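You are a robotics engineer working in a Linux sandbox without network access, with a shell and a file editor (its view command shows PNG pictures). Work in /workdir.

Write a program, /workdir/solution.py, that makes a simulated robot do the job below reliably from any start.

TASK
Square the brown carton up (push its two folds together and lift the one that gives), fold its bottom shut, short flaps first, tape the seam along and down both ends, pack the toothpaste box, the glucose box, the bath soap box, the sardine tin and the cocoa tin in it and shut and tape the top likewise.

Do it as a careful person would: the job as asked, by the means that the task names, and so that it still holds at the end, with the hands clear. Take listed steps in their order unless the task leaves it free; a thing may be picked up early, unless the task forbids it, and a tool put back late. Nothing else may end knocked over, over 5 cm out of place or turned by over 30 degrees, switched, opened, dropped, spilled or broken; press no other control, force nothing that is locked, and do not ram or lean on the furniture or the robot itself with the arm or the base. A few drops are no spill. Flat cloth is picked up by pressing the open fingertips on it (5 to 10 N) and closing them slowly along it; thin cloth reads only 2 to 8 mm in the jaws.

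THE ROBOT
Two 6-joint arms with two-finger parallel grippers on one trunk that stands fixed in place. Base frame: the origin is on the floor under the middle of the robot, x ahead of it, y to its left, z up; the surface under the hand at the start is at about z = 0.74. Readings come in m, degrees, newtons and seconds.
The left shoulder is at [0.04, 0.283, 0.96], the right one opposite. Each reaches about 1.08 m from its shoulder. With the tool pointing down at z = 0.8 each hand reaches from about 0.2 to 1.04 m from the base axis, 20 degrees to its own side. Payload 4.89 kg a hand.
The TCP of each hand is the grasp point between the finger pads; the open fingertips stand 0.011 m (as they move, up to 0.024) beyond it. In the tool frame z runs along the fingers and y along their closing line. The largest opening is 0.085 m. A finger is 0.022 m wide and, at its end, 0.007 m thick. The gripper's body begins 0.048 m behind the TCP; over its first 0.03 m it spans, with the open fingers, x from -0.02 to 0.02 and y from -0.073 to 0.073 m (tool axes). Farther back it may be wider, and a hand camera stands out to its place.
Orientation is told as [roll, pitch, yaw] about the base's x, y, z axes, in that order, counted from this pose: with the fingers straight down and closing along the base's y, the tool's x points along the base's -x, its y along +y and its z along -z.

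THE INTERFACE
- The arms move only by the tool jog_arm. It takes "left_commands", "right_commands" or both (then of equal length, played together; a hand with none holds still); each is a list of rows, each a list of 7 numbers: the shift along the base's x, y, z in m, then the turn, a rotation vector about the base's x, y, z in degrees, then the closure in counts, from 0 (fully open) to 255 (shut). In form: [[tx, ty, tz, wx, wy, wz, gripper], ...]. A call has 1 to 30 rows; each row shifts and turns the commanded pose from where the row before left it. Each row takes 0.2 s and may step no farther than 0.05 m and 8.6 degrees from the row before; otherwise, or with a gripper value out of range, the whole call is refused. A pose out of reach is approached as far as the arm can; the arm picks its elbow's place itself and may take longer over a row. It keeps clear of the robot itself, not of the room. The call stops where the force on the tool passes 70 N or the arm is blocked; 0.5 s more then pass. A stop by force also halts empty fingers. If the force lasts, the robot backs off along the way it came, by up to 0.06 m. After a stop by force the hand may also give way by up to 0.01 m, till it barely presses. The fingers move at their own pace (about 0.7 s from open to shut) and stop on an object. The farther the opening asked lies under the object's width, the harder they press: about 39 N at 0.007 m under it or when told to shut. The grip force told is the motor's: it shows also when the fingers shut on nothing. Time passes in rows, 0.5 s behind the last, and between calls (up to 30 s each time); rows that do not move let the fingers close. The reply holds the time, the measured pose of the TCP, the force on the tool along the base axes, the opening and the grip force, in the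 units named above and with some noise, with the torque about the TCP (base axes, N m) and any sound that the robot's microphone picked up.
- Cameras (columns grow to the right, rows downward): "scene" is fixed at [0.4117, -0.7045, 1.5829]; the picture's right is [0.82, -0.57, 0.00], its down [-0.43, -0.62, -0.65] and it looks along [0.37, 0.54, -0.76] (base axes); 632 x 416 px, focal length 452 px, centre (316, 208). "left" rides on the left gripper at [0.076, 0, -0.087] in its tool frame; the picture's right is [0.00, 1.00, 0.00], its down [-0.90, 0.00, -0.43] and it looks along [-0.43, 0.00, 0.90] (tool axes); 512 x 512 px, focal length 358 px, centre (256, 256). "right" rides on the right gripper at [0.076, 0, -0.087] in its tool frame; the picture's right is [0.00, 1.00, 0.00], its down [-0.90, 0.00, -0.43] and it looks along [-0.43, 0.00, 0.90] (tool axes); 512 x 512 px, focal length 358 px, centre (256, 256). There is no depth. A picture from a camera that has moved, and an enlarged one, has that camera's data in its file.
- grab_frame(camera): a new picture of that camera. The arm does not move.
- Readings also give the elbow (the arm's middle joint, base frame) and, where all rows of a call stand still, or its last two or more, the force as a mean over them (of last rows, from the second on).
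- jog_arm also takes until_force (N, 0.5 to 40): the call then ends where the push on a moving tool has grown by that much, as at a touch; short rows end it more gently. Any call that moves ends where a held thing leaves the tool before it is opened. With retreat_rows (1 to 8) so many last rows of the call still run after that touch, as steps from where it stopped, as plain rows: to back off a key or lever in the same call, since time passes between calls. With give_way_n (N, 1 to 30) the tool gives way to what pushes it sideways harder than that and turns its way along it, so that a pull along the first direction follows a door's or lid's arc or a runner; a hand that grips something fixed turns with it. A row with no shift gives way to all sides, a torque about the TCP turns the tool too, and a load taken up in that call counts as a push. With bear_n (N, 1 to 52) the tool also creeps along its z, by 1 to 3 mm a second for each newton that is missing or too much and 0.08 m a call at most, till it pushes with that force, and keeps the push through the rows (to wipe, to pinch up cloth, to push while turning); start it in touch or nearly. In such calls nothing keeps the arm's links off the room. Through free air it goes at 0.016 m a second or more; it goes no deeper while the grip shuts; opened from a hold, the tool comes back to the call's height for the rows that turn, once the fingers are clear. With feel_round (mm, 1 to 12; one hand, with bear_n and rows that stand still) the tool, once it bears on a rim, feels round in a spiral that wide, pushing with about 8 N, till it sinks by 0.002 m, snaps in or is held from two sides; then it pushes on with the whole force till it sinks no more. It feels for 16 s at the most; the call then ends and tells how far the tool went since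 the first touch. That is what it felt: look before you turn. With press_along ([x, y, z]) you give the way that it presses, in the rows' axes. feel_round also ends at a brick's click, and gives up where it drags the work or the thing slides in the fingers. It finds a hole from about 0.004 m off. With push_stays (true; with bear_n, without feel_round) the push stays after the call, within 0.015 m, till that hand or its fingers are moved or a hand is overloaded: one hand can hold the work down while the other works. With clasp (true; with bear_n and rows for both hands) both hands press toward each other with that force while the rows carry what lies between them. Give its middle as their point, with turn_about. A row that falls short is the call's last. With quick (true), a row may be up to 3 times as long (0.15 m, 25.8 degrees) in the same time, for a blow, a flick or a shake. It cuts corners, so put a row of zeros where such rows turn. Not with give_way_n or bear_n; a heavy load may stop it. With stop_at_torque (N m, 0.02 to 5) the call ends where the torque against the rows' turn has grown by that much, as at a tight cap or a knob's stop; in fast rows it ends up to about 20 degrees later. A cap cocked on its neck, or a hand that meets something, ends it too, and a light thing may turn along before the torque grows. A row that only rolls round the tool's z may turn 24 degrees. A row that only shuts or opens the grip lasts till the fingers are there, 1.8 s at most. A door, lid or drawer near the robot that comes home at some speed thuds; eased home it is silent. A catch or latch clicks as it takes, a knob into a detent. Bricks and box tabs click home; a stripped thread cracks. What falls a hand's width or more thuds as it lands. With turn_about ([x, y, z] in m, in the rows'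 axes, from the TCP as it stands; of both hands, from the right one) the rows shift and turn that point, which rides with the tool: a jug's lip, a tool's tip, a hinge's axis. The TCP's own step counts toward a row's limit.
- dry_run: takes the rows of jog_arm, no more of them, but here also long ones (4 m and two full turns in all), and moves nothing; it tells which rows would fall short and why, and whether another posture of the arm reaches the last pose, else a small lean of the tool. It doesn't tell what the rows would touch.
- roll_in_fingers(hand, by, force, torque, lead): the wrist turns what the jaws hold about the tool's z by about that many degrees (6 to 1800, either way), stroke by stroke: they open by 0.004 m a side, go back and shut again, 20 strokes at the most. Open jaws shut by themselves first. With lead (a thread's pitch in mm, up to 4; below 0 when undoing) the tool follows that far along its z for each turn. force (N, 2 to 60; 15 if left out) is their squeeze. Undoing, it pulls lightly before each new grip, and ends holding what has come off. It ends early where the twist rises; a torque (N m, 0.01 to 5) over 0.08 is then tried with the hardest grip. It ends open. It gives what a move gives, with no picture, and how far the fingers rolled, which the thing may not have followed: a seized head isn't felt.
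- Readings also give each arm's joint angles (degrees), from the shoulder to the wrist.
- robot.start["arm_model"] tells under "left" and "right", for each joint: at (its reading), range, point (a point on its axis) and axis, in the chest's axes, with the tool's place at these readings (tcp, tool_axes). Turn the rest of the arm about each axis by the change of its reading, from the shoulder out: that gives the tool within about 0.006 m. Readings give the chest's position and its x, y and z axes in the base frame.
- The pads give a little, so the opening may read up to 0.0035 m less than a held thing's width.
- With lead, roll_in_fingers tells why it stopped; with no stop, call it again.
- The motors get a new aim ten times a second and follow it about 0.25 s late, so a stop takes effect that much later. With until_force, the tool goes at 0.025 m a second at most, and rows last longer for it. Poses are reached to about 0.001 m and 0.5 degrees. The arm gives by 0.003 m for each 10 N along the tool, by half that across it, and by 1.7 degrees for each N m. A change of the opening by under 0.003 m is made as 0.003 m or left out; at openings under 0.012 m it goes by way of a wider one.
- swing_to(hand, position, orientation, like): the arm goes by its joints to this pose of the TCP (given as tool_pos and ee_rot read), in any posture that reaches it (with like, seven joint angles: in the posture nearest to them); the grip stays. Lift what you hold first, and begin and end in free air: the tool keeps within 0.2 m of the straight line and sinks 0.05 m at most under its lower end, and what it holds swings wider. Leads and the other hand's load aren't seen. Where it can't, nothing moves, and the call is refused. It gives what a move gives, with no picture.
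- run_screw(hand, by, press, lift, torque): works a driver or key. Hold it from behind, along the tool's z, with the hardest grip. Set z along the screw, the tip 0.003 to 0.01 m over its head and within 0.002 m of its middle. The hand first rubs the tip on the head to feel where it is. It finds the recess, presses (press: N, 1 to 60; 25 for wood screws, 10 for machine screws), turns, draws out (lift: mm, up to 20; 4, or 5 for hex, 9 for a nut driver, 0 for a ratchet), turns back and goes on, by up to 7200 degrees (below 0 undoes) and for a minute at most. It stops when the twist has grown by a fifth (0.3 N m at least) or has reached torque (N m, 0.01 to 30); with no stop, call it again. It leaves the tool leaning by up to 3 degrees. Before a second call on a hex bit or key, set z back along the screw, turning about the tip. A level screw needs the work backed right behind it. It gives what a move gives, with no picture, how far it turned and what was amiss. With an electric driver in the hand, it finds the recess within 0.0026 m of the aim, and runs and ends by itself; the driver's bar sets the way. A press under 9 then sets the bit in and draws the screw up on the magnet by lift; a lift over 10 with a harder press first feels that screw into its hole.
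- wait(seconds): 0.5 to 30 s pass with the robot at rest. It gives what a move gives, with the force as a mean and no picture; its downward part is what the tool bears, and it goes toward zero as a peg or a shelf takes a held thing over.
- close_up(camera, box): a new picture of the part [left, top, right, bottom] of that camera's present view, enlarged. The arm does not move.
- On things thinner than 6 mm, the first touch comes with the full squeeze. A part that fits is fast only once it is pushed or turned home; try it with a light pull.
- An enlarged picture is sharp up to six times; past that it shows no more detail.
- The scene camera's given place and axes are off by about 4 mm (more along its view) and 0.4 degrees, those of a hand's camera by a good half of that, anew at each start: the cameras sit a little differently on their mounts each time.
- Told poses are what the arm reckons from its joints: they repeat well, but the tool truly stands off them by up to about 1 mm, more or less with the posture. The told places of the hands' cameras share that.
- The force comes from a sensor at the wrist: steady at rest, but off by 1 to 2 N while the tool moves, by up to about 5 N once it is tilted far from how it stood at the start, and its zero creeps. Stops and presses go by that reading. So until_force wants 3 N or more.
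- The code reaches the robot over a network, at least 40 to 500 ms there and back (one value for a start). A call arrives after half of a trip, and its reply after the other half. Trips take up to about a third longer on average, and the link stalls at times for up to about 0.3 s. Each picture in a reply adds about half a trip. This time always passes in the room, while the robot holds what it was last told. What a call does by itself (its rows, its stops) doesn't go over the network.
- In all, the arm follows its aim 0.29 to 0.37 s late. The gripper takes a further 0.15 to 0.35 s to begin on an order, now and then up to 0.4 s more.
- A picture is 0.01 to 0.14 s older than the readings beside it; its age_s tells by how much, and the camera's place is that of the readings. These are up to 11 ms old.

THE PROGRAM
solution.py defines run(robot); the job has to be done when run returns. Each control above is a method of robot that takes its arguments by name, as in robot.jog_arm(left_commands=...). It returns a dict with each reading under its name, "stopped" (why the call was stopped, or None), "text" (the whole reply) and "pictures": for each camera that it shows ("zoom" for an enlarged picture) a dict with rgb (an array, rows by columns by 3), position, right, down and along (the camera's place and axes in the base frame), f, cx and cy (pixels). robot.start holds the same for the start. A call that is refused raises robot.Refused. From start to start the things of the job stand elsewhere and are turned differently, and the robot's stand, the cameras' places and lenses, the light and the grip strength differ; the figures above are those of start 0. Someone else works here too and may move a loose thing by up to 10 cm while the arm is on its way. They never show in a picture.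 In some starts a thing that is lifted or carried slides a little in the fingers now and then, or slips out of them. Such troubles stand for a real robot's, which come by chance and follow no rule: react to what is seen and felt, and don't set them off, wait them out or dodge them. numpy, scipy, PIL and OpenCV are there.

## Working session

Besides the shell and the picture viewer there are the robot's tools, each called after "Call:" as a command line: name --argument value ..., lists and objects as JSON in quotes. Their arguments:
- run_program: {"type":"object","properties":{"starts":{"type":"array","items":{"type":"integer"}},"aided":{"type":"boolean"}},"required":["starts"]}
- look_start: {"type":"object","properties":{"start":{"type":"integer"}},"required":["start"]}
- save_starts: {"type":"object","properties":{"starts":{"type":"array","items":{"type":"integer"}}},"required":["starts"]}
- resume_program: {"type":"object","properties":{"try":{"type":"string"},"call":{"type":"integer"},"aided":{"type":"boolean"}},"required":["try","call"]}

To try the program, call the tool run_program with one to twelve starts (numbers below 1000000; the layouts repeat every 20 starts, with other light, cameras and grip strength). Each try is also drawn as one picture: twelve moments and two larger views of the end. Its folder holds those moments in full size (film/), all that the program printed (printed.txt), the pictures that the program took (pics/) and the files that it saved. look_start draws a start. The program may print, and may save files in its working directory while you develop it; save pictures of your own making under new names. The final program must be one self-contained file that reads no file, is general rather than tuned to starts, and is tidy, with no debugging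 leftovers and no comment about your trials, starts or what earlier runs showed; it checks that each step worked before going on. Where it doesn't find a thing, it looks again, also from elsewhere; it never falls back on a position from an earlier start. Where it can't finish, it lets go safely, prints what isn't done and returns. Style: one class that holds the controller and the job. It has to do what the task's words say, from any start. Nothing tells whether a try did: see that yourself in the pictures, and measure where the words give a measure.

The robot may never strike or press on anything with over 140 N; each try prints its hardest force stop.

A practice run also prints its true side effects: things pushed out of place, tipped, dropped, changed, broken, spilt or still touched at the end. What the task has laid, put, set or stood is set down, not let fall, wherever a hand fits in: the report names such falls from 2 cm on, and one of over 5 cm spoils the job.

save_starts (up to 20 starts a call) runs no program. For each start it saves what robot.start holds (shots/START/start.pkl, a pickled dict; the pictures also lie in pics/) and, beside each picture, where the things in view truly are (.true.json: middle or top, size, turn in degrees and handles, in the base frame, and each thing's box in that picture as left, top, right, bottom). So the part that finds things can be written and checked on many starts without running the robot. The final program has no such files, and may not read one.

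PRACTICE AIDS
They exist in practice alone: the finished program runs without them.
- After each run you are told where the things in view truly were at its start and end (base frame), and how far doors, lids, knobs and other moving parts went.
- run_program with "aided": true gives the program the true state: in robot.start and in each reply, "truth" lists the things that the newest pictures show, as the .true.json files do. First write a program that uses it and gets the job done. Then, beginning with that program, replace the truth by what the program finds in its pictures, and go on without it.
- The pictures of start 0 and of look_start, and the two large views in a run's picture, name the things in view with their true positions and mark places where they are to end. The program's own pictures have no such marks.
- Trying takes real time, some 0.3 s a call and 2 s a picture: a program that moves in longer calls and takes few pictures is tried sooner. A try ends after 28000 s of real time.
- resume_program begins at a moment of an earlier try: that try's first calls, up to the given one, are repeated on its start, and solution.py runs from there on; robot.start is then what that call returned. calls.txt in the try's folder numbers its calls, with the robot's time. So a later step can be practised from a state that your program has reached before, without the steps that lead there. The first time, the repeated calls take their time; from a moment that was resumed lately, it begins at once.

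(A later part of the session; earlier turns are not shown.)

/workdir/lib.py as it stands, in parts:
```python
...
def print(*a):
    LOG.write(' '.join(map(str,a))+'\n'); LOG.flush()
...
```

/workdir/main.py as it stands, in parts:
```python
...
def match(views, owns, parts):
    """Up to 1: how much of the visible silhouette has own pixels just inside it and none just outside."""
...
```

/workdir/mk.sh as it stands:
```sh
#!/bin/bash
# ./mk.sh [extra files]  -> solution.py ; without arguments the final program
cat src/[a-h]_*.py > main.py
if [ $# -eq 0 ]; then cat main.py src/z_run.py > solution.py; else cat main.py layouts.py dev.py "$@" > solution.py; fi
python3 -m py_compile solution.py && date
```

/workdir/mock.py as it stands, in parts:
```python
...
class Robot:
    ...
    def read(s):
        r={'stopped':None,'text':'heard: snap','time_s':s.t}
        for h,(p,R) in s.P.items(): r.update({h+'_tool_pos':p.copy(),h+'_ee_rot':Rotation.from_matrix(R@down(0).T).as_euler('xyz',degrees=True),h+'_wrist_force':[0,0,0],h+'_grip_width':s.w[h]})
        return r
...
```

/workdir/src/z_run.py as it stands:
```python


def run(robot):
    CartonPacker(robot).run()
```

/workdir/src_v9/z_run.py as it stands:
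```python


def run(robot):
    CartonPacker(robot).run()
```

View /workdir/tmp/m.png

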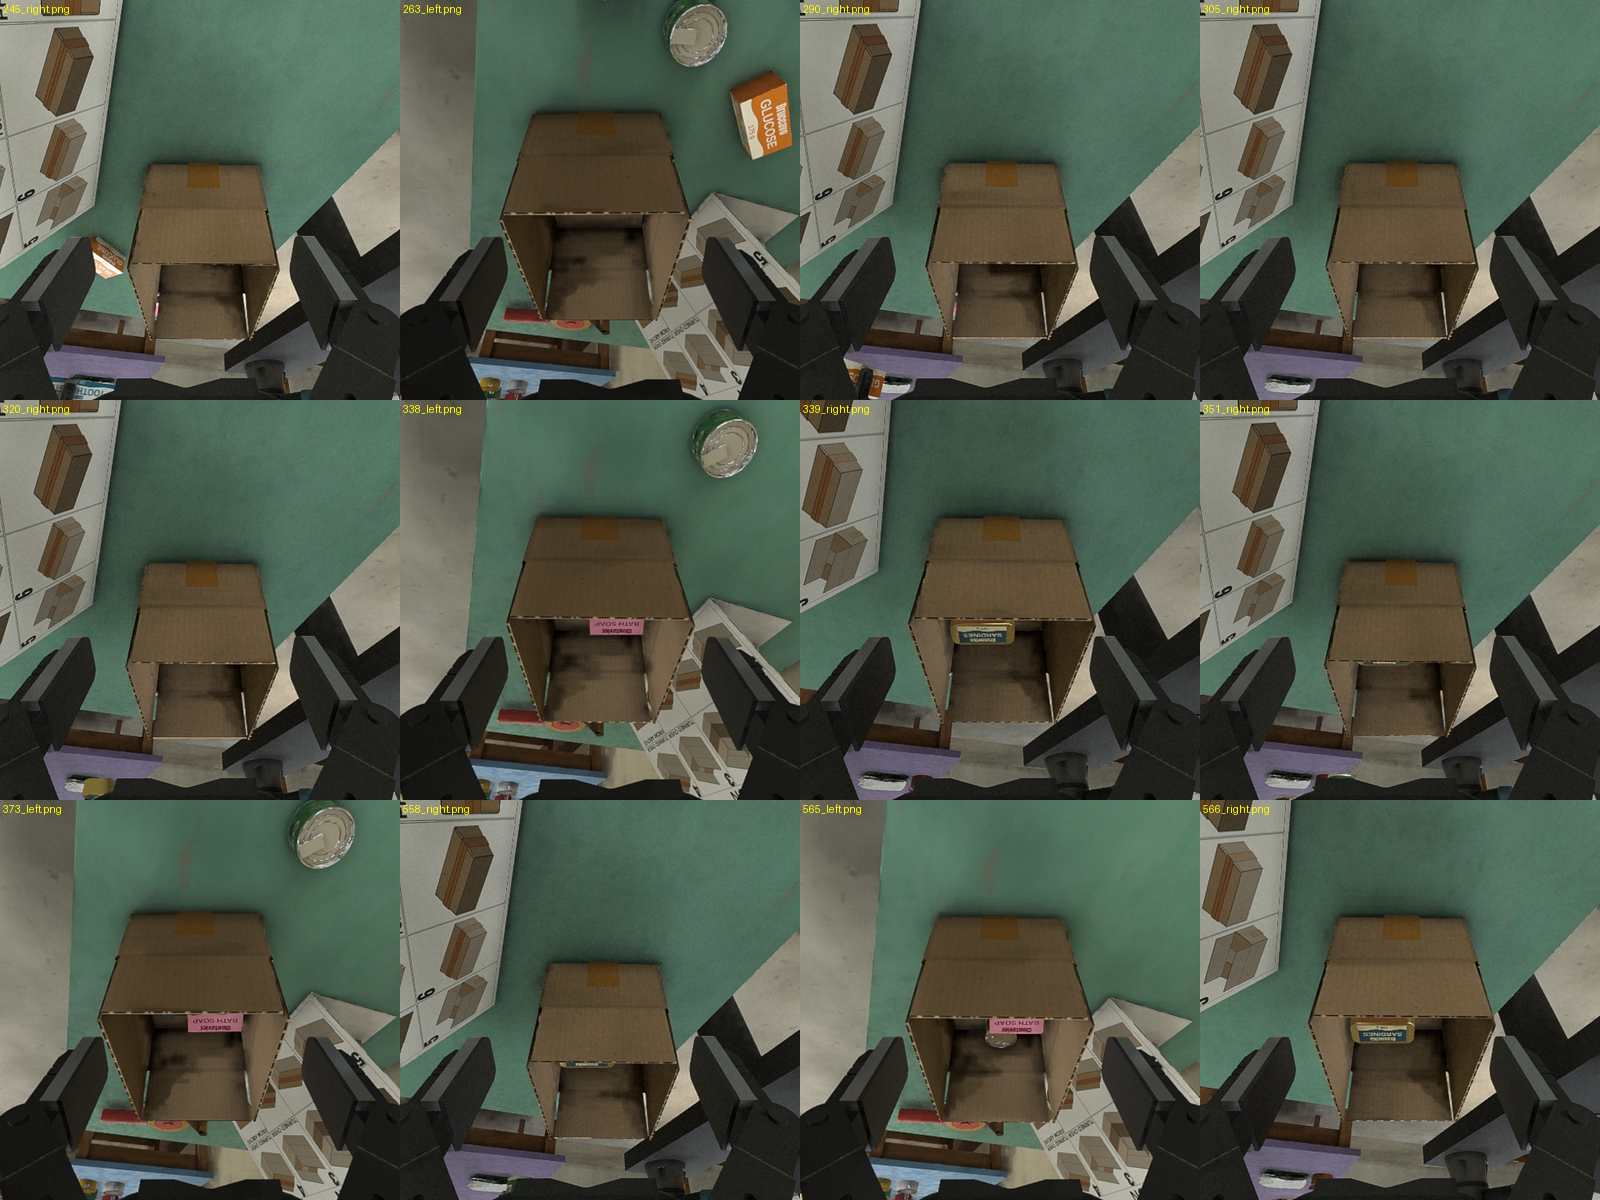

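```bash
cd /workdir; cat src/c_motion.py; cat x_full.py; cat dev.py | head -150; : > layouts.py; ./mk.sh x_full.py
```

```text
class CartonPacker:
    """The controller and the job. A step that cannot go on raises RuntimeError."""

    def __init__(self, robot):
        self.robot = robot
        self.reading = dict(robot.start)
        self.aim = {hand: (*self.measured(hand), OPEN) for hand in SIDE}
        self.sounds = ""
        self.near_edge = self.left_edge = None
        self.fixed = np.zeros((0, 2))
        self.places = {}
        self.posture = dict.fromkeys([GUN, *GOODS], 0)
        self.stage, self.carton, self.work_place = "flat", None, None
        self.hinge, self.creased = None, set()
        self.taken = {}
        self.gun_home = self.hub_at_grasp = None
        self.sag = 0.0

    # ---------------------------------------------------------------- arms

    def measured(self, hand):
        rotation = Rotation.from_euler("xyz", self.reading[hand + "_ee_rot"], degrees=True).as_matrix()
        return np.array(self.reading[hand + "_tool_pos"]), rotation @ down(0)

    def force(self, hand):
        return np.array(self.reading[hand + "_wrist_force"])

    def width(self, hand):
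        return self.reading[hand + "_grip_width"]

    def cut_up(self, ways, step, sweep):
        """The hands' ways in steps that they take together, each no longer than that (m, degrees)."""
        steps = {hand: [self.aim[hand]] for hand in ways}
        for goals in zip(*ways.values()):
            legs = {hand: [np.append(pose[0], lean_and_heading(pose[1])) for pose in (steps[hand][-1], goal)]
                    for hand, goal in zip(ways, goals)}
            changes = [end - start for start, end in legs.values()]
            count = max(max(np.linalg.norm(change[:3]) / step, (np.hypot(*change[3:5]) + abs(change[5])) / sweep)
                        for change in changes)
            for hand, goal in zip(ways, goals):
                steps[hand] += [(state[:3], turn([*state[3:5], 0], 1.0) @ down(state[5]), goal[2])
                                for state in np.linspace(*legs[hand], max(1, int(np.ceil(count - 1e-6))) + 1)[1:]]
        return {hand: poses[1:] for hand, poses in steps.items()}

    def rows(self, hand, poses):
        """The rows for jog_arm that take a hand through these poses."""
        return [[*map(float, pose[0] - last[0]), *map(float, Rotation.from_matrix(pose[1] @ last[1].T).as_rotvec(degrees=True)),
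                 int(np.interp(pose[2], [0, 0.02, 0.038, OPEN], [255, 200, 140, 0]))]
                for last, pose in zip([self.aim[hand]] + poses, poses)]

    def move(self, ways, step=0.045, sweep=8.4, guard=None):
        """Takes each hand through its list of poses. With a guard (N), tells whether it ended at a touch."""
        if any(overreach(hand, way[-1]) > 0.01 for hand, way in ways.items()):
            raise RuntimeError("a pose is out of reach")
        ways = {hand: [within_reach(hand, pose) for pose in way] for hand, way in self.cut_up(ways, step, sweep).items()}
        options = {"until_force": guard} if guard else {}
        gripping = [hand for hand in SIDE if self.aim[hand][2] == SHUT and self.width(hand) > 0.0015]
        while any(ways.values()):
            ways = self.cut_up(ways, min(1.1 * step, 0.049), sweep)
            reply = self.robot.jog_arm(**{hand + "_commands": self.rows(hand, way[:30]) for hand, way in ways.items()}, **options)
            self.reading.update(reply)
            self.sounds += " ".join(re.findall(r"heard:.*", reply["text"]))
            stop = reply["stopped"] or "".join(re.findall(r".*out of reach.*", reply["text"]))
            row, short = re.search(r"row (\d+)", stop), re.search(r"short by ([\d.]+) m and ([\d.]+) deg", stop)
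            begun = int(row[1]) if row else 30
            self.aim.update({hand: way[:begun][-1] for hand, way in ways.items()})
            if stop:
                self.aim.update({hand: (*self.measured(hand), self.aim[hand][2]) for hand in (SIDE if reply["stopped"] else ways)})
                if guard and "as much as was asked" in stop:
                    return True
                if "left the tool" in stop and not any(hand + " hand" in stop for hand in gripping):
                    begun = min(begun, *map(len, ways.values())) - 1
                elif not short or float(short[1]) > 0.01 or float(short[2]) > 4:
                    raise RuntimeError(stop)
            ways = {hand: way[begun:] for hand, way in ways.items()}
        return False

    def fly(self, ways, **pace):
        """A move that ends in free air, as near as the arms reach; there the aims are set right by the readings."""
        self.move({hand: way[:-1] + [within_reach(hand, way[-1])] for hand, way in ways.items()}, **pace)
        for hand in ways:
            self.aim[hand] = (*self.measured(hand), self.aim[hand][2])

    def travel(self, goals, height=TRAVEL_HEIGHT):
        """Up to that height, across and down to a pose in free air; straight there if the hand is all but there."""
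        ways = {}
        for hand, goal in goals.items():
            start = self.aim[hand]
            near = np.linalg.norm(goal[0] - start[0]) + 0.1 * np.linalg.norm(goal[1] - start[1]) < 0.04
            ways[hand] = [goal if near else shifted(pose, Z * max(0.0, height - pose[0][2])) for pose in (start, goal)] + [goal]
        self.fly(ways)

    def set_opening(self, hand, opening):
        self.taken.pop(hand, None)
        self.move({hand: [shifted(self.aim[hand], 0, opening)]})

    def press(self, directions, force, farthest, rest=None):
        """Steps the hands along their directions till each pushes with that force; gives the ways gone."""
        rest = rest or {hand: self.force(hand) for hand in directions}
        gone = dict.fromkeys(directions, 0.0)
        while max(gone.values()) < farthest:
            missing = {hand: force - (rest[hand] - self.force(hand)) @ way for hand, way in directions.items()}
            if max(missing.values()) < 0.15 * force:
                return gone
            steps = {hand: float(np.clip(missing[hand] / STIFFNESS, 0.0, 0.004)) for hand in directions}
            self.move({hand: [shifted(self.aim[hand], steps[hand] * way)] for hand, way in directions.items()})
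            gone = {hand: gone[hand] + steps[hand] for hand in gone}
        raise RuntimeError("nothing is where a hand should press")

    def park(self, *hands):
        self.travel({hand: (np.array([0.45, 0.35 if hand == "left" else -0.62, TRAVEL_HEIGHT]), down(0), OPEN)
                     for hand in hands})

    def picture(self, camera, **options):
        return read_view(self.robot.grab_frame(camera=camera)["pictures"][camera], self.width(camera), **options)
def run(robot):
    guarded(begin(robot, Aided).run)
import json, traceback, sys, pickle, base64, zlib
np.set_printoptions(precision=4, suppress=True, linewidth=200)
LOG = open('log.txt', 'w')
def log(*a):
    LOG.write(' '.join(map(str, a)) + '\n'); LOG.flush()
def mm(v): return '(' + ','.join(f'{x*1000:.0f}' for x in v) + ')'
class Spy:
    def __init__(s, robot):
        s.robot = robot; s.start = robot.start; s.Refused = robot.Refused; s.T = {}; s.now = {}; s.n = 0; s.pics = []; s.take(robot.start); s.job = None
    def dump(s):
        with open('states.pkl', 'ab') as f: pickle.dump((s.n, {k: v for k, v in s.job.__dict__.items() if k not in ('robot', 'reading', 'fixed')}, s.T), f)
        if len(s.job.fixed): np.save('fixed.npy', s.job.fixed)
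    def take(s, r):
        t = r.get('truth')
        if t:
            t = t['things'] if isinstance(t, dict) else t
            s.now = {x['name'].replace('brown carton ', ''): x for x in t}; s.T.update(s.now)
        return r
    def where(s):
        f = sys._getframe(2); names = []
        while f and len(names) < 6:
            if f.f_code.co_name not in ('move', 'fly', 'follow', '<dictcomp>', '<listcomp>', 'picture', 'set_opening', 'travel', 'hover'): names.append(f'{f.f_code.co_name}:{f.f_lineno}')
            f = f.f_back
        return names[0]
    def state(s):
        o = []
        for n, t in sorted(s.now.items()):
            k = ''.join(w[0] for w in n.split())
            if 'now' in t and k not in ('bw', 'rw') and abs(t['now'] - (90 if k == 'lw' else 0)) > 1.5: o.append(f"{k}={t['now']:.0f}")
            elif n == 'brown carton' and 'centre' in t: o.append(f"C{mm(t['centre'])}y{t['yaw']+90:.0f}t{t['tilt']}")
        return ' '.join(o)
    def jog_arm(s, **k):
        s.dump(); r = s.take(s.robot.jog_arm(**k)); s.n += 1
        o = f"{s.n} [{r['time_s']:.0f}] {s.where()}"
        for h in SIDE:
            if h + '_commands' in k or np.linalg.norm(r[h + '_wrist_force']) > 5:
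                o += f" {h[0].upper()}{mm(r[h+'_tool_pos'])} F(" + ','.join(f'{x:.1f}' for x in r[h + '_wrist_force']) + f") w{r[h+'_grip_width']*1000:.0f}"
                if h == 'right' and abs(r['right_grip_width'] - .022) < .004: o += f" M{np.linalg.norm(r['right_ft_torque']):.2f} g{r['right_grip_force']:.0f}"
        if r['stopped']: o += ' STOP ' + r['stopped'][11:75]
        ex = [l for l in r['text'].split('\n') if not l.startswith(('stops so', 'left_', 'right_', 'time_s', 'chest', 'left j', 'right j', 'stopped'))]
        log(o, ('## ' + ' / '.join(ex)[:230]) if ex else '', s.state()); return r
    def grab_frame(s, camera):
        s.dump(); r = s.take(s.robot.grab_frame(camera=camera)); s.n += 1
        s.pics.append(dict(n=s.n, camera=camera, where=s.where(), truth=s.now, position=list(map(float, r['pictures'][camera]['position'])),
                           carton=None if s.job.carton is None else list(map(float, s.job.carton)), hinge=s.job.hinge,
                           pose={h: [list(map(float, s.job.reading[h + '_tool_pos'])), list(map(float, s.job.reading[h + '_ee_rot'])), float(s.job.width(h))] for h in SIDE}))
        json.dump(s.pics, open('pics.json', 'w')); return r
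    def __getattr__(s, name):
        def call(**k):
            s.dump(); s.n += 1; return s.take(getattr(s.robot, name)(**k))
        return call
NAMES = {'tape gun': 'red tape gun'}
def true_place(T, name):
    t = T[NAMES.get(name, name)]; return np.array([*t['centre'][:2], t['yaw']], float)
def true_carton(T, state):
    t = T['brown carton']; yaw = wrap(t['yaw'] + 90, 180); Q = turn(Z, yaw); c = np.array(t['centre'])
    if state == 'flat': c = c - .085 * Q[:, 1]
    elif state.startswith('lying'): c = c - .085 * np.cos(np.radians(T.get('left wall', {}).get('now', 90))) * Q[:, 1]
    else: c = c + .087 * Q[:, 0] * (1 if c[2] > .84 else -1)
    return np.array([c[0], c[1], yaw])
class Aided(CartonPacker):
    def see_carton(s, views, stages):
        q = super().see_carton(views, stages); e = ''
        try:
            tr = true_carton(s.robot.now, s.stage); e = mm([*((s.carton - tr)[:2] @ turn(Z, tr[2])[:2, :2]), wrap(s.carton[2] - tr[2], 180) / 1000])
        except Exception: pass
        log('   carton', s.stage, s.carton, f'q{q:.2f}', e); return q
    def sighting(s, name, views, where, base=0.0):
        r = super().sighting(name, views, where, base); log('   thing', name, r[1], f'P{r[2]}' if r[2] else '', f'q{r[0]:.2f}', err(s.robot.T, name, r[1]), where.__name__[:2]); return r
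    def hub_offset(s):
        r = super().hub_offset(); log('   hub', np.round(r * 1000, 1), f'sag {s.sag:.1f}'); return r
    def taped(s, views):
        seam = np.array([(0, v, s.hinge) for v in np.linspace(-0.11, 0.11, 12)])
        log('   tape', np.max([tape_contrast(view, s.carton, seam) for view in views], axis=0).round(2), *[tape_contrast(view, s.carton, np.array([(0, side * HALF_V, s.hinge - z) for z in (0.012, 0.025, 0.038, .05)])).round(2) for view, side in zip(views, SIDE.values())])
        return super().taped(views)
    def let_go(s, hands):
        log('   MISHAP', repr(sys.exc_info()[1])[:150]); super().let_go(hands)
    def find_carton(s, *stages):
        r = super().find_carton(*stages); stages == ('top open',) and goods_state(s); return r
def err(T, n, p):
    if 'centre' not in T.get(NAMES.get(n, n), {}): return '?'
    t = true_place(T, n); return mm([p[0] - t[0], p[1] - t[1], 0 if 'cocoa' in n else wrap(p[2] - t[2], 360 if 'gun' in n else 180) / 1000])
def goods_state(job):
    for n, t in job.robot.now.items():
        if n in GOODS and 'centre' in t: log('     ', n, mm((np.array(t['centre']) - job.at(0, 0, 0)) @ job.axes()), wrap(t['yaw'] - job.carton[2], 180), t['tilt'])
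def begin(robot, cls, state=None):
    spy = Spy(robot); job = cls(spy); spy.job = job
    if state:
        spy.n, d, T = pickle.loads(zlib.decompress(base64.b64decode(state))); job.__dict__.update(d); spy.T = {**T, **spy.T}
    return job
def guarded(f):
    try: f()
    except Exception: log(traceback.format_exc()); print(traceback.format_exc()[-300:])
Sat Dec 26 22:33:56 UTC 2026
```

Call:
run_program --starts '[202,211]' --aided true

```text
start 202: the program ran to its end; ended at 1129 s after 486 calls; force stops 0; side effects: none; picture: runs/049_start202/film.png
truly, at the start (base frame, m): brown carton middle [0.532, -0.26, 0.742], turned -97.0 degrees; toothpaste box middle [0.693, 0.116, 0.757], turned -11.0 degrees; brown carton inside top [0.488, -0.255, 0.828], turned -97.0 degrees; glucose box middle [0.687, -0.085, 0.76], turned -41.0 degrees; bath soap box middle [0.502, -0.07, 0.756], turned -82.0 degrees; sardine tin middle [0.466, 0.06, 0.753], turned -57.0 degrees; cocoa tin middle [0.585, -0.065, 0.762], turned -73.0 degrees; brown carton back wall middle [0.512, -0.429, 0.752], turned to 178.0 degrees (shut 90.0, open 0.0); brown carton back bottom flap middle [0.419, -0.418, 0.752], turned to 0.0 degrees (shut 90.0, open 0.0); brown carton back top flap middle [0.605, -0.44, 0.752], turned to 0.0 degrees (shut 90.0, open 0.0); brown carton front bottom flap middle [0.439, -0.249, 0.742], turned to 0.0 degrees (shut 90.0, open 0.0); brown carton left wall middle [0.537, -0.226, 0.749], turned to 2.0 degrees (shut 90.0, open 0.0); brown carton front top flap middle [0.626, -0.272, 0.742], turned to 0.0 degrees (shut 90.0, open 0.0); brown carton left bottom flap middle [0.447, -0.215, 0.749], turned to 0.0 degrees (shut 90.0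, open 0.0); brown carton left top flap middle [0.626, -0.236, 0.749], turned to 0.0 degrees (shut 90.0, open 0.0); carton leaflet middle [0.855, -0.398, 0.873], turned -89.0 degrees
truly, at the end (base frame, m): brown carton middle [0.648, -0.199, 0.792], turned -70.0 degrees; red tape gun middle [0.615, -0.722, 0.769], turned 12.0 degrees; brown carton right top flap middle [0.594, -0.303, 0.839], turned to 89.9 degrees (shut 90.0, open 0.0); brown carton right wall middle [0.609, -0.343, 0.792], turned to 90.1 degrees (shut 90.0, open 0.0)
truly, parts that move: brown carton back wall turns from 90 (shut) to 0 (open) degrees: 178 at the start, 45 to 178 on the way, 89.9 at the end; brown carton back bottom flap turns from 90 (shut) to 0 (open) degrees: 0 at the start, -0.6 to 90.3 on the way, 90 at the end; brown carton back top flap turns from 90 (shut) to 0 (open) degrees: 0 at the start, 0 to 90.3 on the way, 90 at the end; brown carton front bottom flap turns from 90 (shut) to 0 (open) degrees: 0 at the start, -0.3 to 90.3 on the way, 90 at the end; brown carton left wall turns from 90 (shut) to 0 (open) degrees: 2 at the start, 2 to 135 on the way, 90.1 at the end; brown carton front top flap turns from 90 (shut) to 0 (open) degrees: 0 at the start, -1.5 to 90.3 on the way, 90.1 at the end; brown carton left bottom flap turns from 90 (shut) to 0 (open) degrees: 0 at the start, 0 to 95.8 on the way, 89.7 at the end; brown carton left top flap turns from 90 (shut) to 0 (open) degrees: 0 at the start, 0 to 91.9 on the way, 89.9 at the end
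Mishap: the cocoa tin is not properly in the fingers
Mishap: the toothpaste box does not go into the carton
Mishap: stopped in row 4 (left hand): the held thing left the tool; the commanded pose is now the measured one
Mishap: stopped in row 6 (left hand): the held thing left the tool; the commanded pose is now the measured one
Mishap: stopped in row 4 (left hand): the held thing left the tool; the commanded pose is now the measured one
Mishap: the toothpaste box does not go into the carton
The carton is packed and taped.

start 211: the program ran to its end; ended at 730 s after 359 calls; force stops 0; side effects: none; picture: runs/049_start211/film.png
truly, at the start (base frame, m): brown carton middle [0.71, -0.165, 0.742], turned -90.0 degrees; toothpaste box middle [0.853, 0.16, 0.757], turned 56.0 degrees; brown carton inside top [0.665, -0.165, 0.828], turned -90.0 degrees; glucose box middle [0.783, 0.013, 0.76], turned 160.0 degrees; bath soap box middle [0.719, 0.203, 0.756], turned 50.0 degrees; sardine tin middle [0.577, 0.168, 0.753], turned -64.0 degrees; cocoa tin middle [0.614, 0.013, 0.762], turned -102.0 degrees; brown carton back bottom flap middle [0.616, -0.335, 0.752], turned to 0.0 degrees (shut 90.0, open 0.0); brown carton back wall middle [0.71, -0.335, 0.752], turned to 178.0 degrees (shut 90.0, open 0.0); brown carton front bottom flap middle [0.616, -0.165, 0.742], turned to 0.0 degrees (shut 90.0, open 0.0); brown carton left bottom flap middle [0.62, -0.13, 0.749], turned to 0.0 degrees (shut 90.0, open 0.0); brown carton back top flap middle [0.804, -0.335, 0.752], turned to 0.0 degrees (shut 90.0, open 0.0); brown carton left wall middle [0.71, -0.13, 0.749], turned to 2.0 degrees (shut 90.0, open 0.0); brown carton front top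 flap middle [0.804, -0.165, 0.742], turned to 0.0 degrees (shut 90.0, open 0.0); brown carton left top flap middle [0.8, -0.13, 0.749], turned to 0.0 degrees (shut 90.0, open 0.0); red tape gun middle [0.724, -0.601, 0.769], turned 10.0 degrees
truly, at the end (base frame, m): brown carton middle [0.723, -0.115, 0.792], turned -67.0 degrees; red tape gun middle [0.726, -0.593, 0.769], turned 11.0 degrees
truly, parts that move: brown carton back bottom flap turns from 90 (shut) to 0 (open) degrees: 0 at the start, -0.6 to 90.3 on the way, 90 at the end; brown carton back wall turns from 90 (shut) to 0 (open) degrees: 178 at the start, 45 to 178 on the way, 90.2 at the end; brown carton front bottom flap turns from 90 (shut) to 0 (open) degrees: 0 at the start, 0 to 90.3 on the way, 90 at the end; brown carton left bottom flap turns from 90 (shut) to 0 (open) degrees: 0 at the start, 0 to 94 on the way, 89.7 at the end; brown carton back top flap turns from 90 (shut) to 0 (open) degrees: 0 at the start, 0 to 90.3 on the way, 90.1 at the end; brown carton left wall turns from 90 (shut) to 0 (open) degrees: 2 at the start, 2 to 135 on the way, 89.8 at the end; brown carton front top flap turns from 90 (shut) to 0 (open) degrees: 0 at the start, -0.9 to 90.3 on the way, 90.2 at the end; brown carton left top flap turns from 90 (shut) to 0 (open) degrees: 0 at the start, 0 to 92.8 on the way, 89.9 at the end
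Mishap: the cocoa tin is not properly in the fingers
The carton is packed and taped.
```

```bash
cd /workdir; ./mk.sh >/dev/null; grep -n "MISHAP" runs/049_start202/log.txt; grep -n "lower_good\|put_in\|carton top open\|MISHAP\|^      " runs/049_start202/log.txt | cut -c1-230 | sed -n 1,140p
```

```text
15:   MISHAP RuntimeError('the cocoa tin is not properly in the fingers')
229:   MISHAP RuntimeError('the toothpaste box does not go into the carton')
252:   MISHAP RuntimeError('stopped in row 4 (left hand): the held thing left the tool; the commanded pose is now the measured one')
272:   MISHAP RuntimeError('stopped in row 6 (left hand): the held thing left the tool; the commanded pose is now the measured one')
344:   MISHAP RuntimeError('stopped in row 4 (left hand): the held thing left the tool; the commanded pose is now the measured one')
374:   MISHAP RuntimeError('the toothpaste box does not go into the carton')
15:   MISHAP RuntimeError('the cocoa tin is not properly in the fingers')
37:34 [81] lower_good:1252 L(580,20,781) F(-0.2,-0.4,1.3) w54 STOP row 1 (left hand): the force on the tool changed by as much as w  C(532,-260,742)y-7t0 lw=2
38:35 [83] lower_good:1259 L(580,20,781) F(-0.6,-0.7,0.4) w63  C(532,-260,742)y-7t0 lw=2
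47:44 [109] lower_good:1252 L(540,140,766) F(-0.1,-0.2,1.4) w52 STOP row 1 (left hand): the force on the tool changed by as much as w  C(532,-260,742)y-7t0 lw=2
48:45 [110] lower_good:1259 L(540,140,766) F(-0.1,-0.2,0.6) w61  C(532,-260,742)y-7t0 lw=2
57:54 [134] lower_good:1252 L(720,-40,766) F(-0.1,-0.4,-0.3) w50 STOP row 1 (left hand): the force on the tool changed by as much as w  C(532,-260,742)y-7t0 lw=2
58:55 [136] lower_good:1259 L(720,-40,766) F(-0.2,-0.6,0.9) w58  C(532,-260,742)y-7t0 lw=2
211:   carton top open [ 0.5656 -0.2314 21.0598] q0.93 (5,-1,1)
218:221 [494] put_in:1323 L(720,96,987) F(0.1,-0.1,-1.0) w40  C(642,-202,792)y20t90 fbf=90
220:   carton top open [ 0.569  -0.235  19.2944] q0.95 (7,-6,-1)
221:224 [500] put_in:1330 L(597,-252,987) F(0.0,-0.2,-0.5) w40  bbf=90 C(642,-202,792)y20t90 fbf=90
222:225 [502] lower_good:1252 L(597,-252,955) F(-0.5,-0.5,-0.6) w40 STOP row 1 (left hand): the force on the tool changed by as much as w  bbf=90 C(642,-202,792)y20t90 fbf=90
223:226 [504] lower_good:1252 L(598,-252,955) F(0.4,-0.5,0.2) w40 STOP row 1 (left hand): the force on the tool changed by as much as w  bbf=90 C(642,-202,792)y20t90 fbf=90
224:227 [505] put_in:1334 L(597,-253,988) F(-0.1,-0.5,-1.2) w40  bbf=90 C(642,-202,792)y20t90 fbf=90
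225:228 [507] put_in:1330 L(573,-184,987) F(-0.1,-0.9,-0.4) w40  C(642,-202,792)y20t90 fbf=90 lbf=90
226:229 [510] lower_good:1252 L(574,-185,954) F(-0.3,-0.7,-0.3) w40 STOP row 1 (left hand): the force on the tool changed by as much as w  bbf=90 C(642,-202,792)y20t90 fbf=90 lbf=90
227:230 [511] lower_good:1252 L(574,-184,954) F(-0.1,-0.1,-0.7) w40 STOP row 1 (left hand): the force on the tool changed by as much as w  bbf=90 C(642,-202,792)y20t90 fbf=90 lbf=90
228:231 [513] put_in:1334 L(573,-184,988) F(-0.1,-0.6,-1.4) w40  C(642,-202,792)y20t90 fbf=90 lbf=90
229:   MISHAP RuntimeError('the toothpaste box does not go into the carton')
232:234 [522] lower_good:1252 L(711,115,766) F(-0.3,-0.2,-0.2) w40 STOP row 2 (left hand): the force on the tool changed by as much as w  C(642,-202,792)y20t90 fbf=90 lbf=90
233:235 [524] lower_good:1259 L(711,115,766) F(-0.2,-0.1,0.7) w49  C(642,-202,792)y20t90 fbf=90 lbf=90
238:   carton top open [ 0.5654 -0.2311 21.0556] q0.92 (5,-1,1)
239:      toothpaste box (245,280,17) -32.05563019403672 0
240:      glucose box (215,120,20) -62.05563019403672 0
241:      bath soap box (110,360,16) 76.94436980596328 0
242:      sardine tin (12,307,13) -78.05563019403672 0
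243:      cocoa tin (103,224,22) 84.94436980596328 0
252:   MISHAP RuntimeError('stopped in row 4 (left hand): the held thing left the tool; the commanded pose is now the measured one')
257:   carton top open [ 0.5653 -0.2312 20.8682] q0.93 (5,-1,1)
258:      toothpaste box (246,282,17) -32.86821054264743 0
259:      glucose box (215,121,20) -61.86821054264743 0
260:      bath soap box (109,360,16) 77.13178945735257 0
261:      sardine tin (11,307,13) -77.86821054264743 0
262:      cocoa tin (102,224,22) 85.13178945735257 0
271:264 [590] put_in:1323 L(720,95,958) F(-0.1,-0.3,0.6) w0 STOP row 6 (left hand): the held thing left the tool; the commanded p ## heard: thud C(642,-202,792)y20t90 fbf=90
272:   MISHAP RuntimeError('stopped in row 6 (left hand): the held thing left the tool; the commanded pose is now the measured one')
277:   carton top open [ 0.5652 -0.2311 20.7749] q0.93 (5,-1,1)
278:      toothpaste box (245,260,17) -31.774854974060844 0
279:      glucose box (215,121,20) -61.774854974060844 0
280:      bath soap box (109,360,16) 77.22514502593916 0
281:      sardine tin (11,307,13) -77.77485497406084 0
282:      cocoa tin (102,225,22) 85.22514502593916 0
291:279 [624] put_in:1323 L(720,-20,988) F(-0.2,-0.5,-1.8) w50  C(642,-202,792)y20t90 fbf=90 lbf=90
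293:   carton top open [ 0.5685 -0.2356 19.8808] q0.97 (6,-6,-0)
294:282 [629] put_in:1330 L(569,-181,988) F(0.0,-0.5,-0.9) w50  C(642,-202,792)y20t90 fbf=90 lbf=90
295:283 [639] lower_good:1252 L(569,-181,779) F(-0.4,-0.4,-0.5) w50 STOP row 5 (left hand): the force on the tool changed by as much as w  bbf=90 C(642,-202,792)y20t90 fbf=90 lbf=90
296:284 [641] lower_good:1259 L(569,-181,779) F(0.0,-0.3,0.7) w58  bbf=90 C(642,-202,792)y20t90 fbf=90 lbf=90
297:285 [643] put_in:1334 L(568,-181,988) F(-0.4,-0.7,0.8) w58  C(642,-202,792)y20t90 fbf=90 lbf=90
304:292 [662] put_in:1323 L(540,140,988) F(-0.2,-0.6,-0.8) w52  C(642,-202,792)y20t90 lbf=90
306:   carton top open [ 0.5687 -0.2356 19.8837] q0.97 (7,-7,-0)
307:295 [668] put_in:1330 L(593,-246,988) F(-0.2,-0.1,-0.3) w52  bbf=90 C(642,-202,792)y20t90 fbf=90
308:296 [677] lower_good:1252 L(594,-246,780) F(-0.5,-0.2,1.2) w52 STOP row 5 (left hand): the force on the tool changed by as much as w  bbf=90 C(642,-202,792)y20t90 fbf=90 lbf=90
309:297 [679] lower_good:1259 L(594,-246,780) F(-0.3,-0.2,1.2) w61  bbf=90 C(642,-202,792)y20t90 fbf=90 lbf=90
310:298 [681] put_in:1334 L(594,-246,988) F(-0.3,-0.4,0.4) w61  bbf=90 C(642,-202,792)y20t90 fbf=90
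317:305 [701] put_in:1323 L(521,120,988) F(0.4,-0.2,-0.9) w56  C(642,-202,792)y20t90 lbf=90
319:   carton top open [ 0.5686 -0.2355 19.899 ] q0.97 (7,-6,-0)
320:308 [706] put_in:1330 L(568,-181,988) F(-0.2,0.0,-0.9) w56  C(642,-202,792)y20t90 fbf=90 lbf=90
321:309 [715] lower_good:1252 L(569,-179,816) F(0.2,-0.6,1.1) w56 STOP row 5 (left hand): the force on the tool changed by as much as w  bbf=90 C(642,-202,792)y20t90 fbf=90 lbf=90 rbf=90
322:310 [716] lower_good:1252 L(569,-179,816) F(-0.4,-1.2,1.3) w56 STOP row 1 (left hand): the force on the tool changed by as much as w  bbf=90 C(642,-202,792)y20t90 fbf=90 lbf=90 rbf=90
323:311 [718] lower_good:1259 L(569,-179,816) F(-0.2,-0.5,0.8) w65  bbf=90 C(642,-202,792)y20t90 fbf=90 lbf=90 rbf=90
324:312 [721] put_in:1334 L(568,-180,988) F(-0.2,-0.9,0.7) w65  C(642,-202,792)y20t90 fbf=90 lbf=90
331:319 [740] put_in:1323 L(580,40,1002) F(-0.4,-0.4,-0.8) w54  C(642,-202,792)y20t90 lbf=90
333:   carton top open [ 0.5685 -0.2354 19.8865] q0.97 (6,-6,-0)
334:322 [746] put_in:1330 L(594,-310,1002) F(-0.7,-0.5,0.3) w54  bbf=90 C(642,-202,792)y20t90 fbf=90 rbf=90
335:323 [756] lower_good:1252 L(596,-310,788) F(-0.5,-0.8,1.4) w54 STOP row 5 (left hand): the force on the tool changed by as much as w  bbf=90 C(642,-202,792)y20t90 fbf=90 lbf=90 rbf=90
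336:324 [757] lower_good:1259 L(596,-310,788) F(-1.2,-0.6,1.0) w62  bbf=90 C(642,-202,792)y20t90 fbf=90 lbf=90 rbf=90
337:325 [760] put_in:1334 L(594,-310,1002) F(-0.6,-0.9,0.1) w62  bbf=90 C(642,-202,792)y20t90 fbf=90 rbf=90
344:   MISHAP RuntimeError('stopped in row 4 (left hand): the held thing left the tool; the commanded pose is now the measured one')
349:   carton top open [ 0.5651 -0.231  20.8198] q0.95 (5,-1,1)
350:      toothpaste box (248,261,17) -32.81977212100318 0
351:      glucose box (24,46,27) 0.18022787899681703 0
352:      bath soap box (25,-24,22) 0.18022787899681703 5
353:      sardine tin (24,46,60) 0.18022787899681703 0
354:      cocoa tin (0,-89,29) -82.81977212100318 0
363:346 [812] put_in:1323 L(720,96,988) F(-0.5,-0.7,-0.9) w40  C(642,-202,792)y20t90 fbf=90
365:   carton top open [ 0.5693 -0.2357 19.299 ] q0.97 (7,-7,-1)
366:349 [817] put_in:1330 L(598,-253,988) F(-0.6,-0.4,-0.2) w40  bbf=90 C(642,-202,792)y20t90 fbf=90
367:350 [820] lower_good:1252 L(598,-253,955) F(-0.1,-0.7,0.0) w40 STOP row 1 (left hand): the force on the tool changed by as much as w  bbf=90 C(642,-202,792)y20t90 fbf=90
368:351 [822] lower_good:1252 L(598,-253,954) F(-0.3,-1.1,-0.3) w40 STOP row 1 (left hand): the force on the tool changed by as much as w  bbf=90 C(642,-202,792)y20t90 fbf=90
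369:352 [823] put_in:1334 L(597,-254,988) F(0.1,-0.8,-0.4) w40  bbf=90 C(642,-202,792)y20t90 fbf=90
370:353 [825] put_in:1330 L(573,-185,988) F(-0.1,-1.1,-0.4) w40  C(642,-202,792)y20t90 fbf=90 lbf=90
371:354 [831] lower_good:1252 L(573,-185,868) F(-1.8,-1.1,0.5) w40 STOP row 3 (left hand): the force on the tool changed by as much as w  bbf=90 C(643,-202,792)y20t90 fbf=90 lbf=90
372:355 [833] lower_good:1252 L(573,-185,868) F(-1.9,-1.1,1.0) w40 STOP row 1 (left hand): the force on the tool changed by as much as w  bbf=90 C(643,-202,792)y20t90 fbf=90 lbf=90
373:356 [835] put_in:1334 L(574,-185,988) F(0.0,-0.5,-0.7) w40  C(643,-202,792)y20t90 fbf=90 lbf=90
374:   MISHAP RuntimeError('the toothpaste box does not go into the carton')
377:359 [844] lower_good:1252 L(721,100,774) F(0.3,-1.1,-0.4) w40 STOP row 2 (left hand): the force on the tool changed by as much as w  C(643,-202,792)y20t90 fbf=90 lbf=90
378:360 [845] lower_good:1252 L(721,100,773) F(0.1,-0.6,-0.7) w40 STOP row 1 (left hand): the force on the tool changed by as much as w  C(643,-202,792)y20t90 fbf=90 lbf=90
379:361 [847] lower_good:1259 L(721,99,773) F(-0.1,-0.3,1.3) w49  C(643,-202,792)y20t90 fbf=90 lbf=90
384:   carton top open [ 0.5662 -0.23   20.6204] q0.93 (5,-0,1)
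385:      toothpaste box (247,263,17) -32.62040222596369 0
386:      glucose box (23,45,27) 0.3795977740363128 0
387:      bath soap box (25,-23,22) 0.3795977740363128 5
388:      sardine tin (24,47,61) 0.3795977740363128 0
389:      cocoa tin (1,-89,29) -82.62040222596369 0
398:376 [882] put_in:1323 L(720,95,987) F(-0.3,-0.5,-0.6) w40  C(643,-202,792)y20t90 fbf=90
400:   carton top open [ 0.5698 -0.2351 19.5711] q0.97 (7,-6,-0)
401:379 [888] put_in:1330 L(598,-253,987) F(-0.1,-0.8,-0.3) w40  bbf=90 C(643,-202,792)y20t90 fbf=90
402:380 [896] lower_good:1252 L(598,-253,807) F(-0.2,-0.4,0.9) w40 STOP row 5 (left hand): the force on the tool changed by as much as w  bbf=90 C(643,-202,792)y20t90 fbf=90 lbf=90
403:381 [898] lower_good:1252 L(598,-254,807) F(-0.5,-1.3,0.4) w40 STOP row 1 (left hand): the force on the tool changed by as much as w  bbf=90 C(643,-202,792)y20t90 fbf=90 lbf=90
404:382 [900] lower_good:1259 L(598,-253,807) F(-0.2,-1.3,1.3) w49  bbf=90 C(643,-202,792)y20t90 fbf=90 lbf=90
405:383 [902] put_in:1334 L(599,-252,988) F(-0.3,-0.6,0.6) w49  bbf=90 C(643,-202,792)y20t90 fbf=90
407:   carton top open [ 0.5663 -0.2301 20.7221] q0.93 (5,-0,1)
408:      toothpaste box (4,-30,57) -0.7221337133100434 5
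409:      glucose box (23,45,27) 0.2778662866899566 0
410:      bath soap box (24,-23,22) -0.7221337133100292 5
411:      sardine tin (24,47,61) 0.2778662866899566 0
412:      cocoa tin (-0,-90,29) -82.72213371331004 0
```

```bash
cd /workdir; cat > tmp/err.py <<'E'
import glob,re,numpy as np
for f in sorted(glob.glob('runs/04[2579]_start*/log.txt')):
    L=open(f).read().split('\n'); two=[];one=[]
    for i,l in enumerate(L):
        m=re.match(r'\s+carton top open .* q([\d.]+) \((.*)\)',l)
        if m:
            e=[float(x) for x in m[2].split(',')]
            (one if 'put_in' in L[i+1] and 'R(' not in L[i+1] and 'put_in' in L[i-2]+L[i-1] else two).append(e)
    if two: print(f[5:-8], 'two',np.round(np.mean(two,0),1) if two else '', len(two),'one',np.round(np.mean(one,0),1) if one else '',len(one), 'refused',sum('does not go' in l for l in L))
E
python3 tmp/err.py; cat src/d_look.py
```

```text
042_start88 two [-1.5 -2.  -1. ] 2 one [-3.4  2.   0. ] 5 refused 0
042_start89 two [ 1.5  0.  -2. ] 2 one [-1.4 -2.  -0.2] 5 refused 0
042_start90 two [ 1.  -0.3  0. ] 3 one [ 1. -2.  0.] 5 refused 0
042_start91 two [ 2.  -0.5 -2. ] 2 one [ 2.6  0.  -2. ] 5 refused 0
042_start92 two [1. 0. 0.] 2 one [1. 0. 0.] 5 refused 0
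042_start93 two [0.7 1.  0. ] 3 one [-0.8 -1.8  0.2] 5 refused 0
042_start94 two [-1.3 -1.  -0.3] 3 one [-3.2 -3.   0. ] 5 refused 0
042_start95 two [ 3.  -0.5  0. ] 2 one [ 4.6 -1.  -1.2] 5 refused 0
042_start96 two [-1.  -2.   0.5] 2 one [-0.6 -2.   0. ] 5 refused 0
042_start97 two [4. 0. 0.] 2 one [ 4.4  1.2 -1. ] 5 refused 0
042_start99 two [0.  1.  0.5] 2 one [ 1. -1.  0.] 5 refused 0
045_start101 two [ 1. -1.  1.] 2 one [ 1.8 -4.2  0. ] 5 refused 0
045_start102 two [1.5 0.5 0. ] 2 one [1.  1.6 0. ] 5 refused 0
045_start103 two [-2.  1. -1.] 2 one [-3.  2.  0.] 5 refused 0
045_start104 two [ 2.   4.  -0.7] 3 one [ 2.   4.5 -0.8] 6 refused 0
045_start105 two [ 4.  -1.5  0.5] 2 one [ 4.8 -2.   0. ] 5 refused 0
045_start106 two [1.  1.7 0.3] 3 one [3.  0.2 0. ] 5 refused 0
045_start107 two [ 1.  0. -1.] 4 one [ 1. -1. -1.] 5 refused 0
045_start108 two [ 0.  -2.  -0.5] 2 one [ 0.4 -2.  -1. ] 5 refused 0
045_start109 two [2.5 0.5 0.5] 2 one [ 3.2 -0.2  0. ] 5 refused 0
045_start110 two [ 2.  -1.3  0.3] 3 one [ 3.  -1.  -0.6] 5 refused 0
045_start111 two [ 2. -2.  0.] 2 one [ 4.4  0.  -0.6] 5 refused 0
047_start100 two [ 3. -2.  1.] 2 one [ 4.  -2.4  0. ] 5 refused 0
047_start112 two [ 1.7 -0.7  0. ] 3 one [ 1.4 -4.8  0.6] 5 refused 0
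047_start113 two [-2.  -0.5  0. ] 2 one [-1.8 -1.2  0. ] 5 refused 0
047_start114 two [0.5 0.  0. ] 2 one [ 1.   0.4 -1. ] 5 refused 0
047_start115 two [ 0.7  0.  -0.7] 3 one [ 1.  -0.6 -1. ] 5 refused 0
047_start116 two [ 1.8  0.  -1. ] 4 one [ 1.  -2.2  0. ] 6 refused 0
047_start117 two [0.5 2.5 0.5] 2 one [ 2.4  5.2 -0.2] 5 refused 0
047_start118 two [ 0.7 -1.  -2. ] 3 one [-1.8 -1.6 -1. ] 5 refused 0
047_start119 two [ 2.  -1.5  0. ] 2 one [ 2.8  0.2 -1. ] 5 refused 0
047_start120 two [-0.5 -2.5  2. ] 2 one [ 3. -3.  0.] 5 refused 0
047_start128 two [ 0.7 -1.3  0. ] 3 one [-0.8 -2.   0. ] 5 refused 0
047_start131 two [ 2. -3.  1.] 2 one [ 2.8 -4.2  0. ] 5 refused 0
049_start202 two [ 5.  -0.7  1. ] 7 one [ 6.7 -6.3 -0.3] 7 refused 2
049_start211 two [ 3.7 -2.   0.3] 3 one [ 3.8 -2.   0.2] 5 refused 0

    # ---------------------------------------------------------------- looking

    def on_the_table(self, grid):
        return (grid[..., 0] > self.near_edge) & (grid[..., 1] < self.left_edge) & (grid[..., 0] < self.near_edge + 0.7)

    def in_the_carton(self, grid):
        local = np.abs((grid - self.at(0, 0, 0)) @ self.axes())
        return (local[..., 0] < HALF_U) & (local[..., 1] < HALF_V)

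    def look_over(self, hands, x, height, lean):
        self.travel({hand: (np.array([x, LOOKOUT_Y[hand], height]), turn(Y, lean) @ down(0), OPEN) for hand in hands})
        return [self.picture(hand) for hand in hands]

    def sighting(self, name, views, where, base=0.0):
        """The match, the place and the posture of a thing whose underside is that high."""
        found = []
        for posture in range(len(GUN_POSTURES) if name == GUN else 2):
            colours, parts = appearance(name, posture)
            place, quality = locate(views, colours, [part + base * Z for part in parts], 0.05, where, self.places.get(name))
            found.append((quality * bool(where(on_table(place, [0, 0, 0]))), place, posture))
            if found[-1][0] > 0.94:
                break
        return max(found, key=lambda result: result[0] - 0.06 * bool(result[2]))

    def note(self, name, sighting):
        if sighting[0] < UNSEEN:
            raise RuntimeError(f"the {name} is not seen")
        _, self.places[name], self.posture[name] = sighting

    def find_thing(self, name, hand):
        self.note(name, self.sighting(name, [self.picture(hand)], self.on_the_table))

    def seek(self, name, hand):
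        """Looks for a lost thing from one lookout after another, and for a good in the open carton too."""
        sightings = []
        for lookout in LOOKOUTS:
            sightings.append(self.sighting(name, self.look_over([hand], *lookout), self.on_the_table))
            if sightings[-1][0] > CERTAIN:
                break
        best = max(sightings, key=lambda result: result[0])
        if best[0] < CERTAIN and name in GOODS:
            self.travel({hand: (self.at(0.02, 0.03, 0.28), down(self.carton[2]), OPEN)}, height=1.02)
            views = [self.picture(hand)]
            if max(self.sighting(name, views, self.in_the_carton, FLOOR + base)[0] for base in (0, 0.035)) > max(best[0], 0.5):
                del self.places[name]
                return
        self.note(name, best)

    def survey(self, lookouts):
        """Finds the table's edges, the flat carton, the tape gun, the goods and whatever else stands there."""
        views = [view for lookout in lookouts for view in self.look_over(SIDE, *lookout)]
        grid = table_grid(0.0)
        free = np.max([sample(showing(view, "table"), pixels(view, grid), 0) for view in views], axis=0) > 0.5
        free = ndimage.binary_opening(free, iterations=2)
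        if (free.sum(0) > 30).sum() < 60:
            raise RuntimeError("the table is not seen")
        self.near_edge = grid[np.argmax(free.sum(1) > 60), 0, 0]
        self.left_edge = grid[0, np.flatnonzero(free.sum(0) > 30)[-1], 1]
        if self.see_carton(views, ["flat"]) < UNSEEN:
            raise RuntimeError("the carton is not seen")
        known = [on_table(self.carton, block(FLAT_U, FLAT_V, 0.002, 0.011))]
        for name in (GUN, *GOODS):
            self.note(name, self.sighting(name, views, self.on_the_table))
            rim = footprint(name, self.posture[name]) * [1, 1, 0]
            known.append(on_table(self.places[name], np.vstack([rim, rim + Z * (0.058 if name == GUN else self.size(name)[2])])))
        for view in views:
            bare = showing(view, "table").astype(np.uint8)
            for points in known:
                cv2.fillConvexPoly(bare, cv2.convexHull(pixels(view, points).astype(np.int32)), 1)
            free |= sample(bare, pixels(view, grid), 0) > 0.5
        right_edge = grid[0, np.argmax(free.sum(0) > 30), 1]
        in_view = np.max([sample(view["clear"], pixels(view, grid), 0) for view in views], axis=0) > 0.5
        taken = ndimage.binary_opening(in_view & ~free & self.on_the_table(grid) & (grid[..., 1] > right_edge), iterations=2)
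        self.fixed = grid[taken & ~ndimage.binary_erosion(taken, iterations=2)][:, :2]

    def see_carton(self, views, stages):
        """Notes at which of these stages, the likeliest first, the carton is seen, and where; gives the match."""
        found = [(*locate(views, LOOKS["carton"], [carton_shape(stage)], 0.2, self.on_the_table, self.carton), stage)
                 for stage in stages]
        place, quality, stage = max(found, key=lambda result: result[1] + 0.05 * (result[2] == stages[0]))
        if quality > 0.35:
            self.stage, self.carton = stage, np.array([place[0], place[1], wrap(place[2], 180)])
        return quality

    def viewpoint(self, hand, out, height):
        return self.at(0, SIDE[hand] * out, height), self.side_rotation(hand, 20), OPEN

    def find_carton(self, *stages):
        """Looks at the carton from both its ends, and again from higher up if in doubt; gives the pictures."""
        height = max(HEIGHT[stage] for stage in stages)
        near = (0.17, 0.2) if stages == ("flat",) else (0.22, height + 0.11)
        for out, over, enough in ((*near, 0.75), (0.22, height + 0.2, 0.35)):
            self.travel({hand: self.viewpoint(hand, out, over) for hand in SIDE}, height=TABLE + max(0.18, height + 0.08))
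            views = [self.picture(hand) for hand in SIDE]
            if self.see_carton(views, stages) > enough:
                return views
        raise RuntimeError(f"the carton is not seen {stages[0]}")

    def watch_carton(self, stage, out, height):
        """Finds the carton at that stage with the right hand's camera alone; gives the picture."""
        self.travel({"right": self.viewpoint("right", out, height)}, height=0)
        view = self.picture("right")
        if self.see_carton([view], [stage]) < 0.7:
            raise RuntimeError(f"the carton is not seen with its {stage}")
        return view

    def flaps_shut(self, view):
        """Whether both long flaps cover the gap between the short ones."""
        gap = [self.at(u, v, self.hinge) for u in (-0.025, -0.012, 0.012, 0.025) for v in np.linspace(-0.025, 0.025, 8)]
        return sample(showing(view, *LOOKS["carton"]), pixels(view, gap)).mean() > 0.9

    def taped(self, views):
        """Whether the pictures from both ends show tape all along the seam and down each end wall."""
        seam = np.array([(0, v, self.hinge) for v in np.linspace(-0.11, 0.11, 12)])
        along = np.max([tape_contrast(view, self.carton, seam) for view in views], axis=0)
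        walls = [tape_contrast(view, self.carton, np.array([(0, side * HALF_V, self.hinge - z) for z in (0.012, 0.025, 0.038)]))
                 for view, side in zip(views, SIDE.values())]
        return min(along.min(), np.min(walls)) > 0.12

    def hub_offset(self):
        """How far the hub of the tape roll is from where it belongs in the right hand."""
        origin, gun = self.held_gun()
        disc = origin + circle(GUN_HUB, HUB_RADIUS, 48) @ gun.T
        offset, quality = fit([self.picture("right", shade=2.2)], ("red", "pink"), lambda shift: [disc + gun @ shift],
                              [[np.zeros(3)]], (0.004, 0.004, 0.004))
        return offset if quality > 0.3 else np.ones(3)
```

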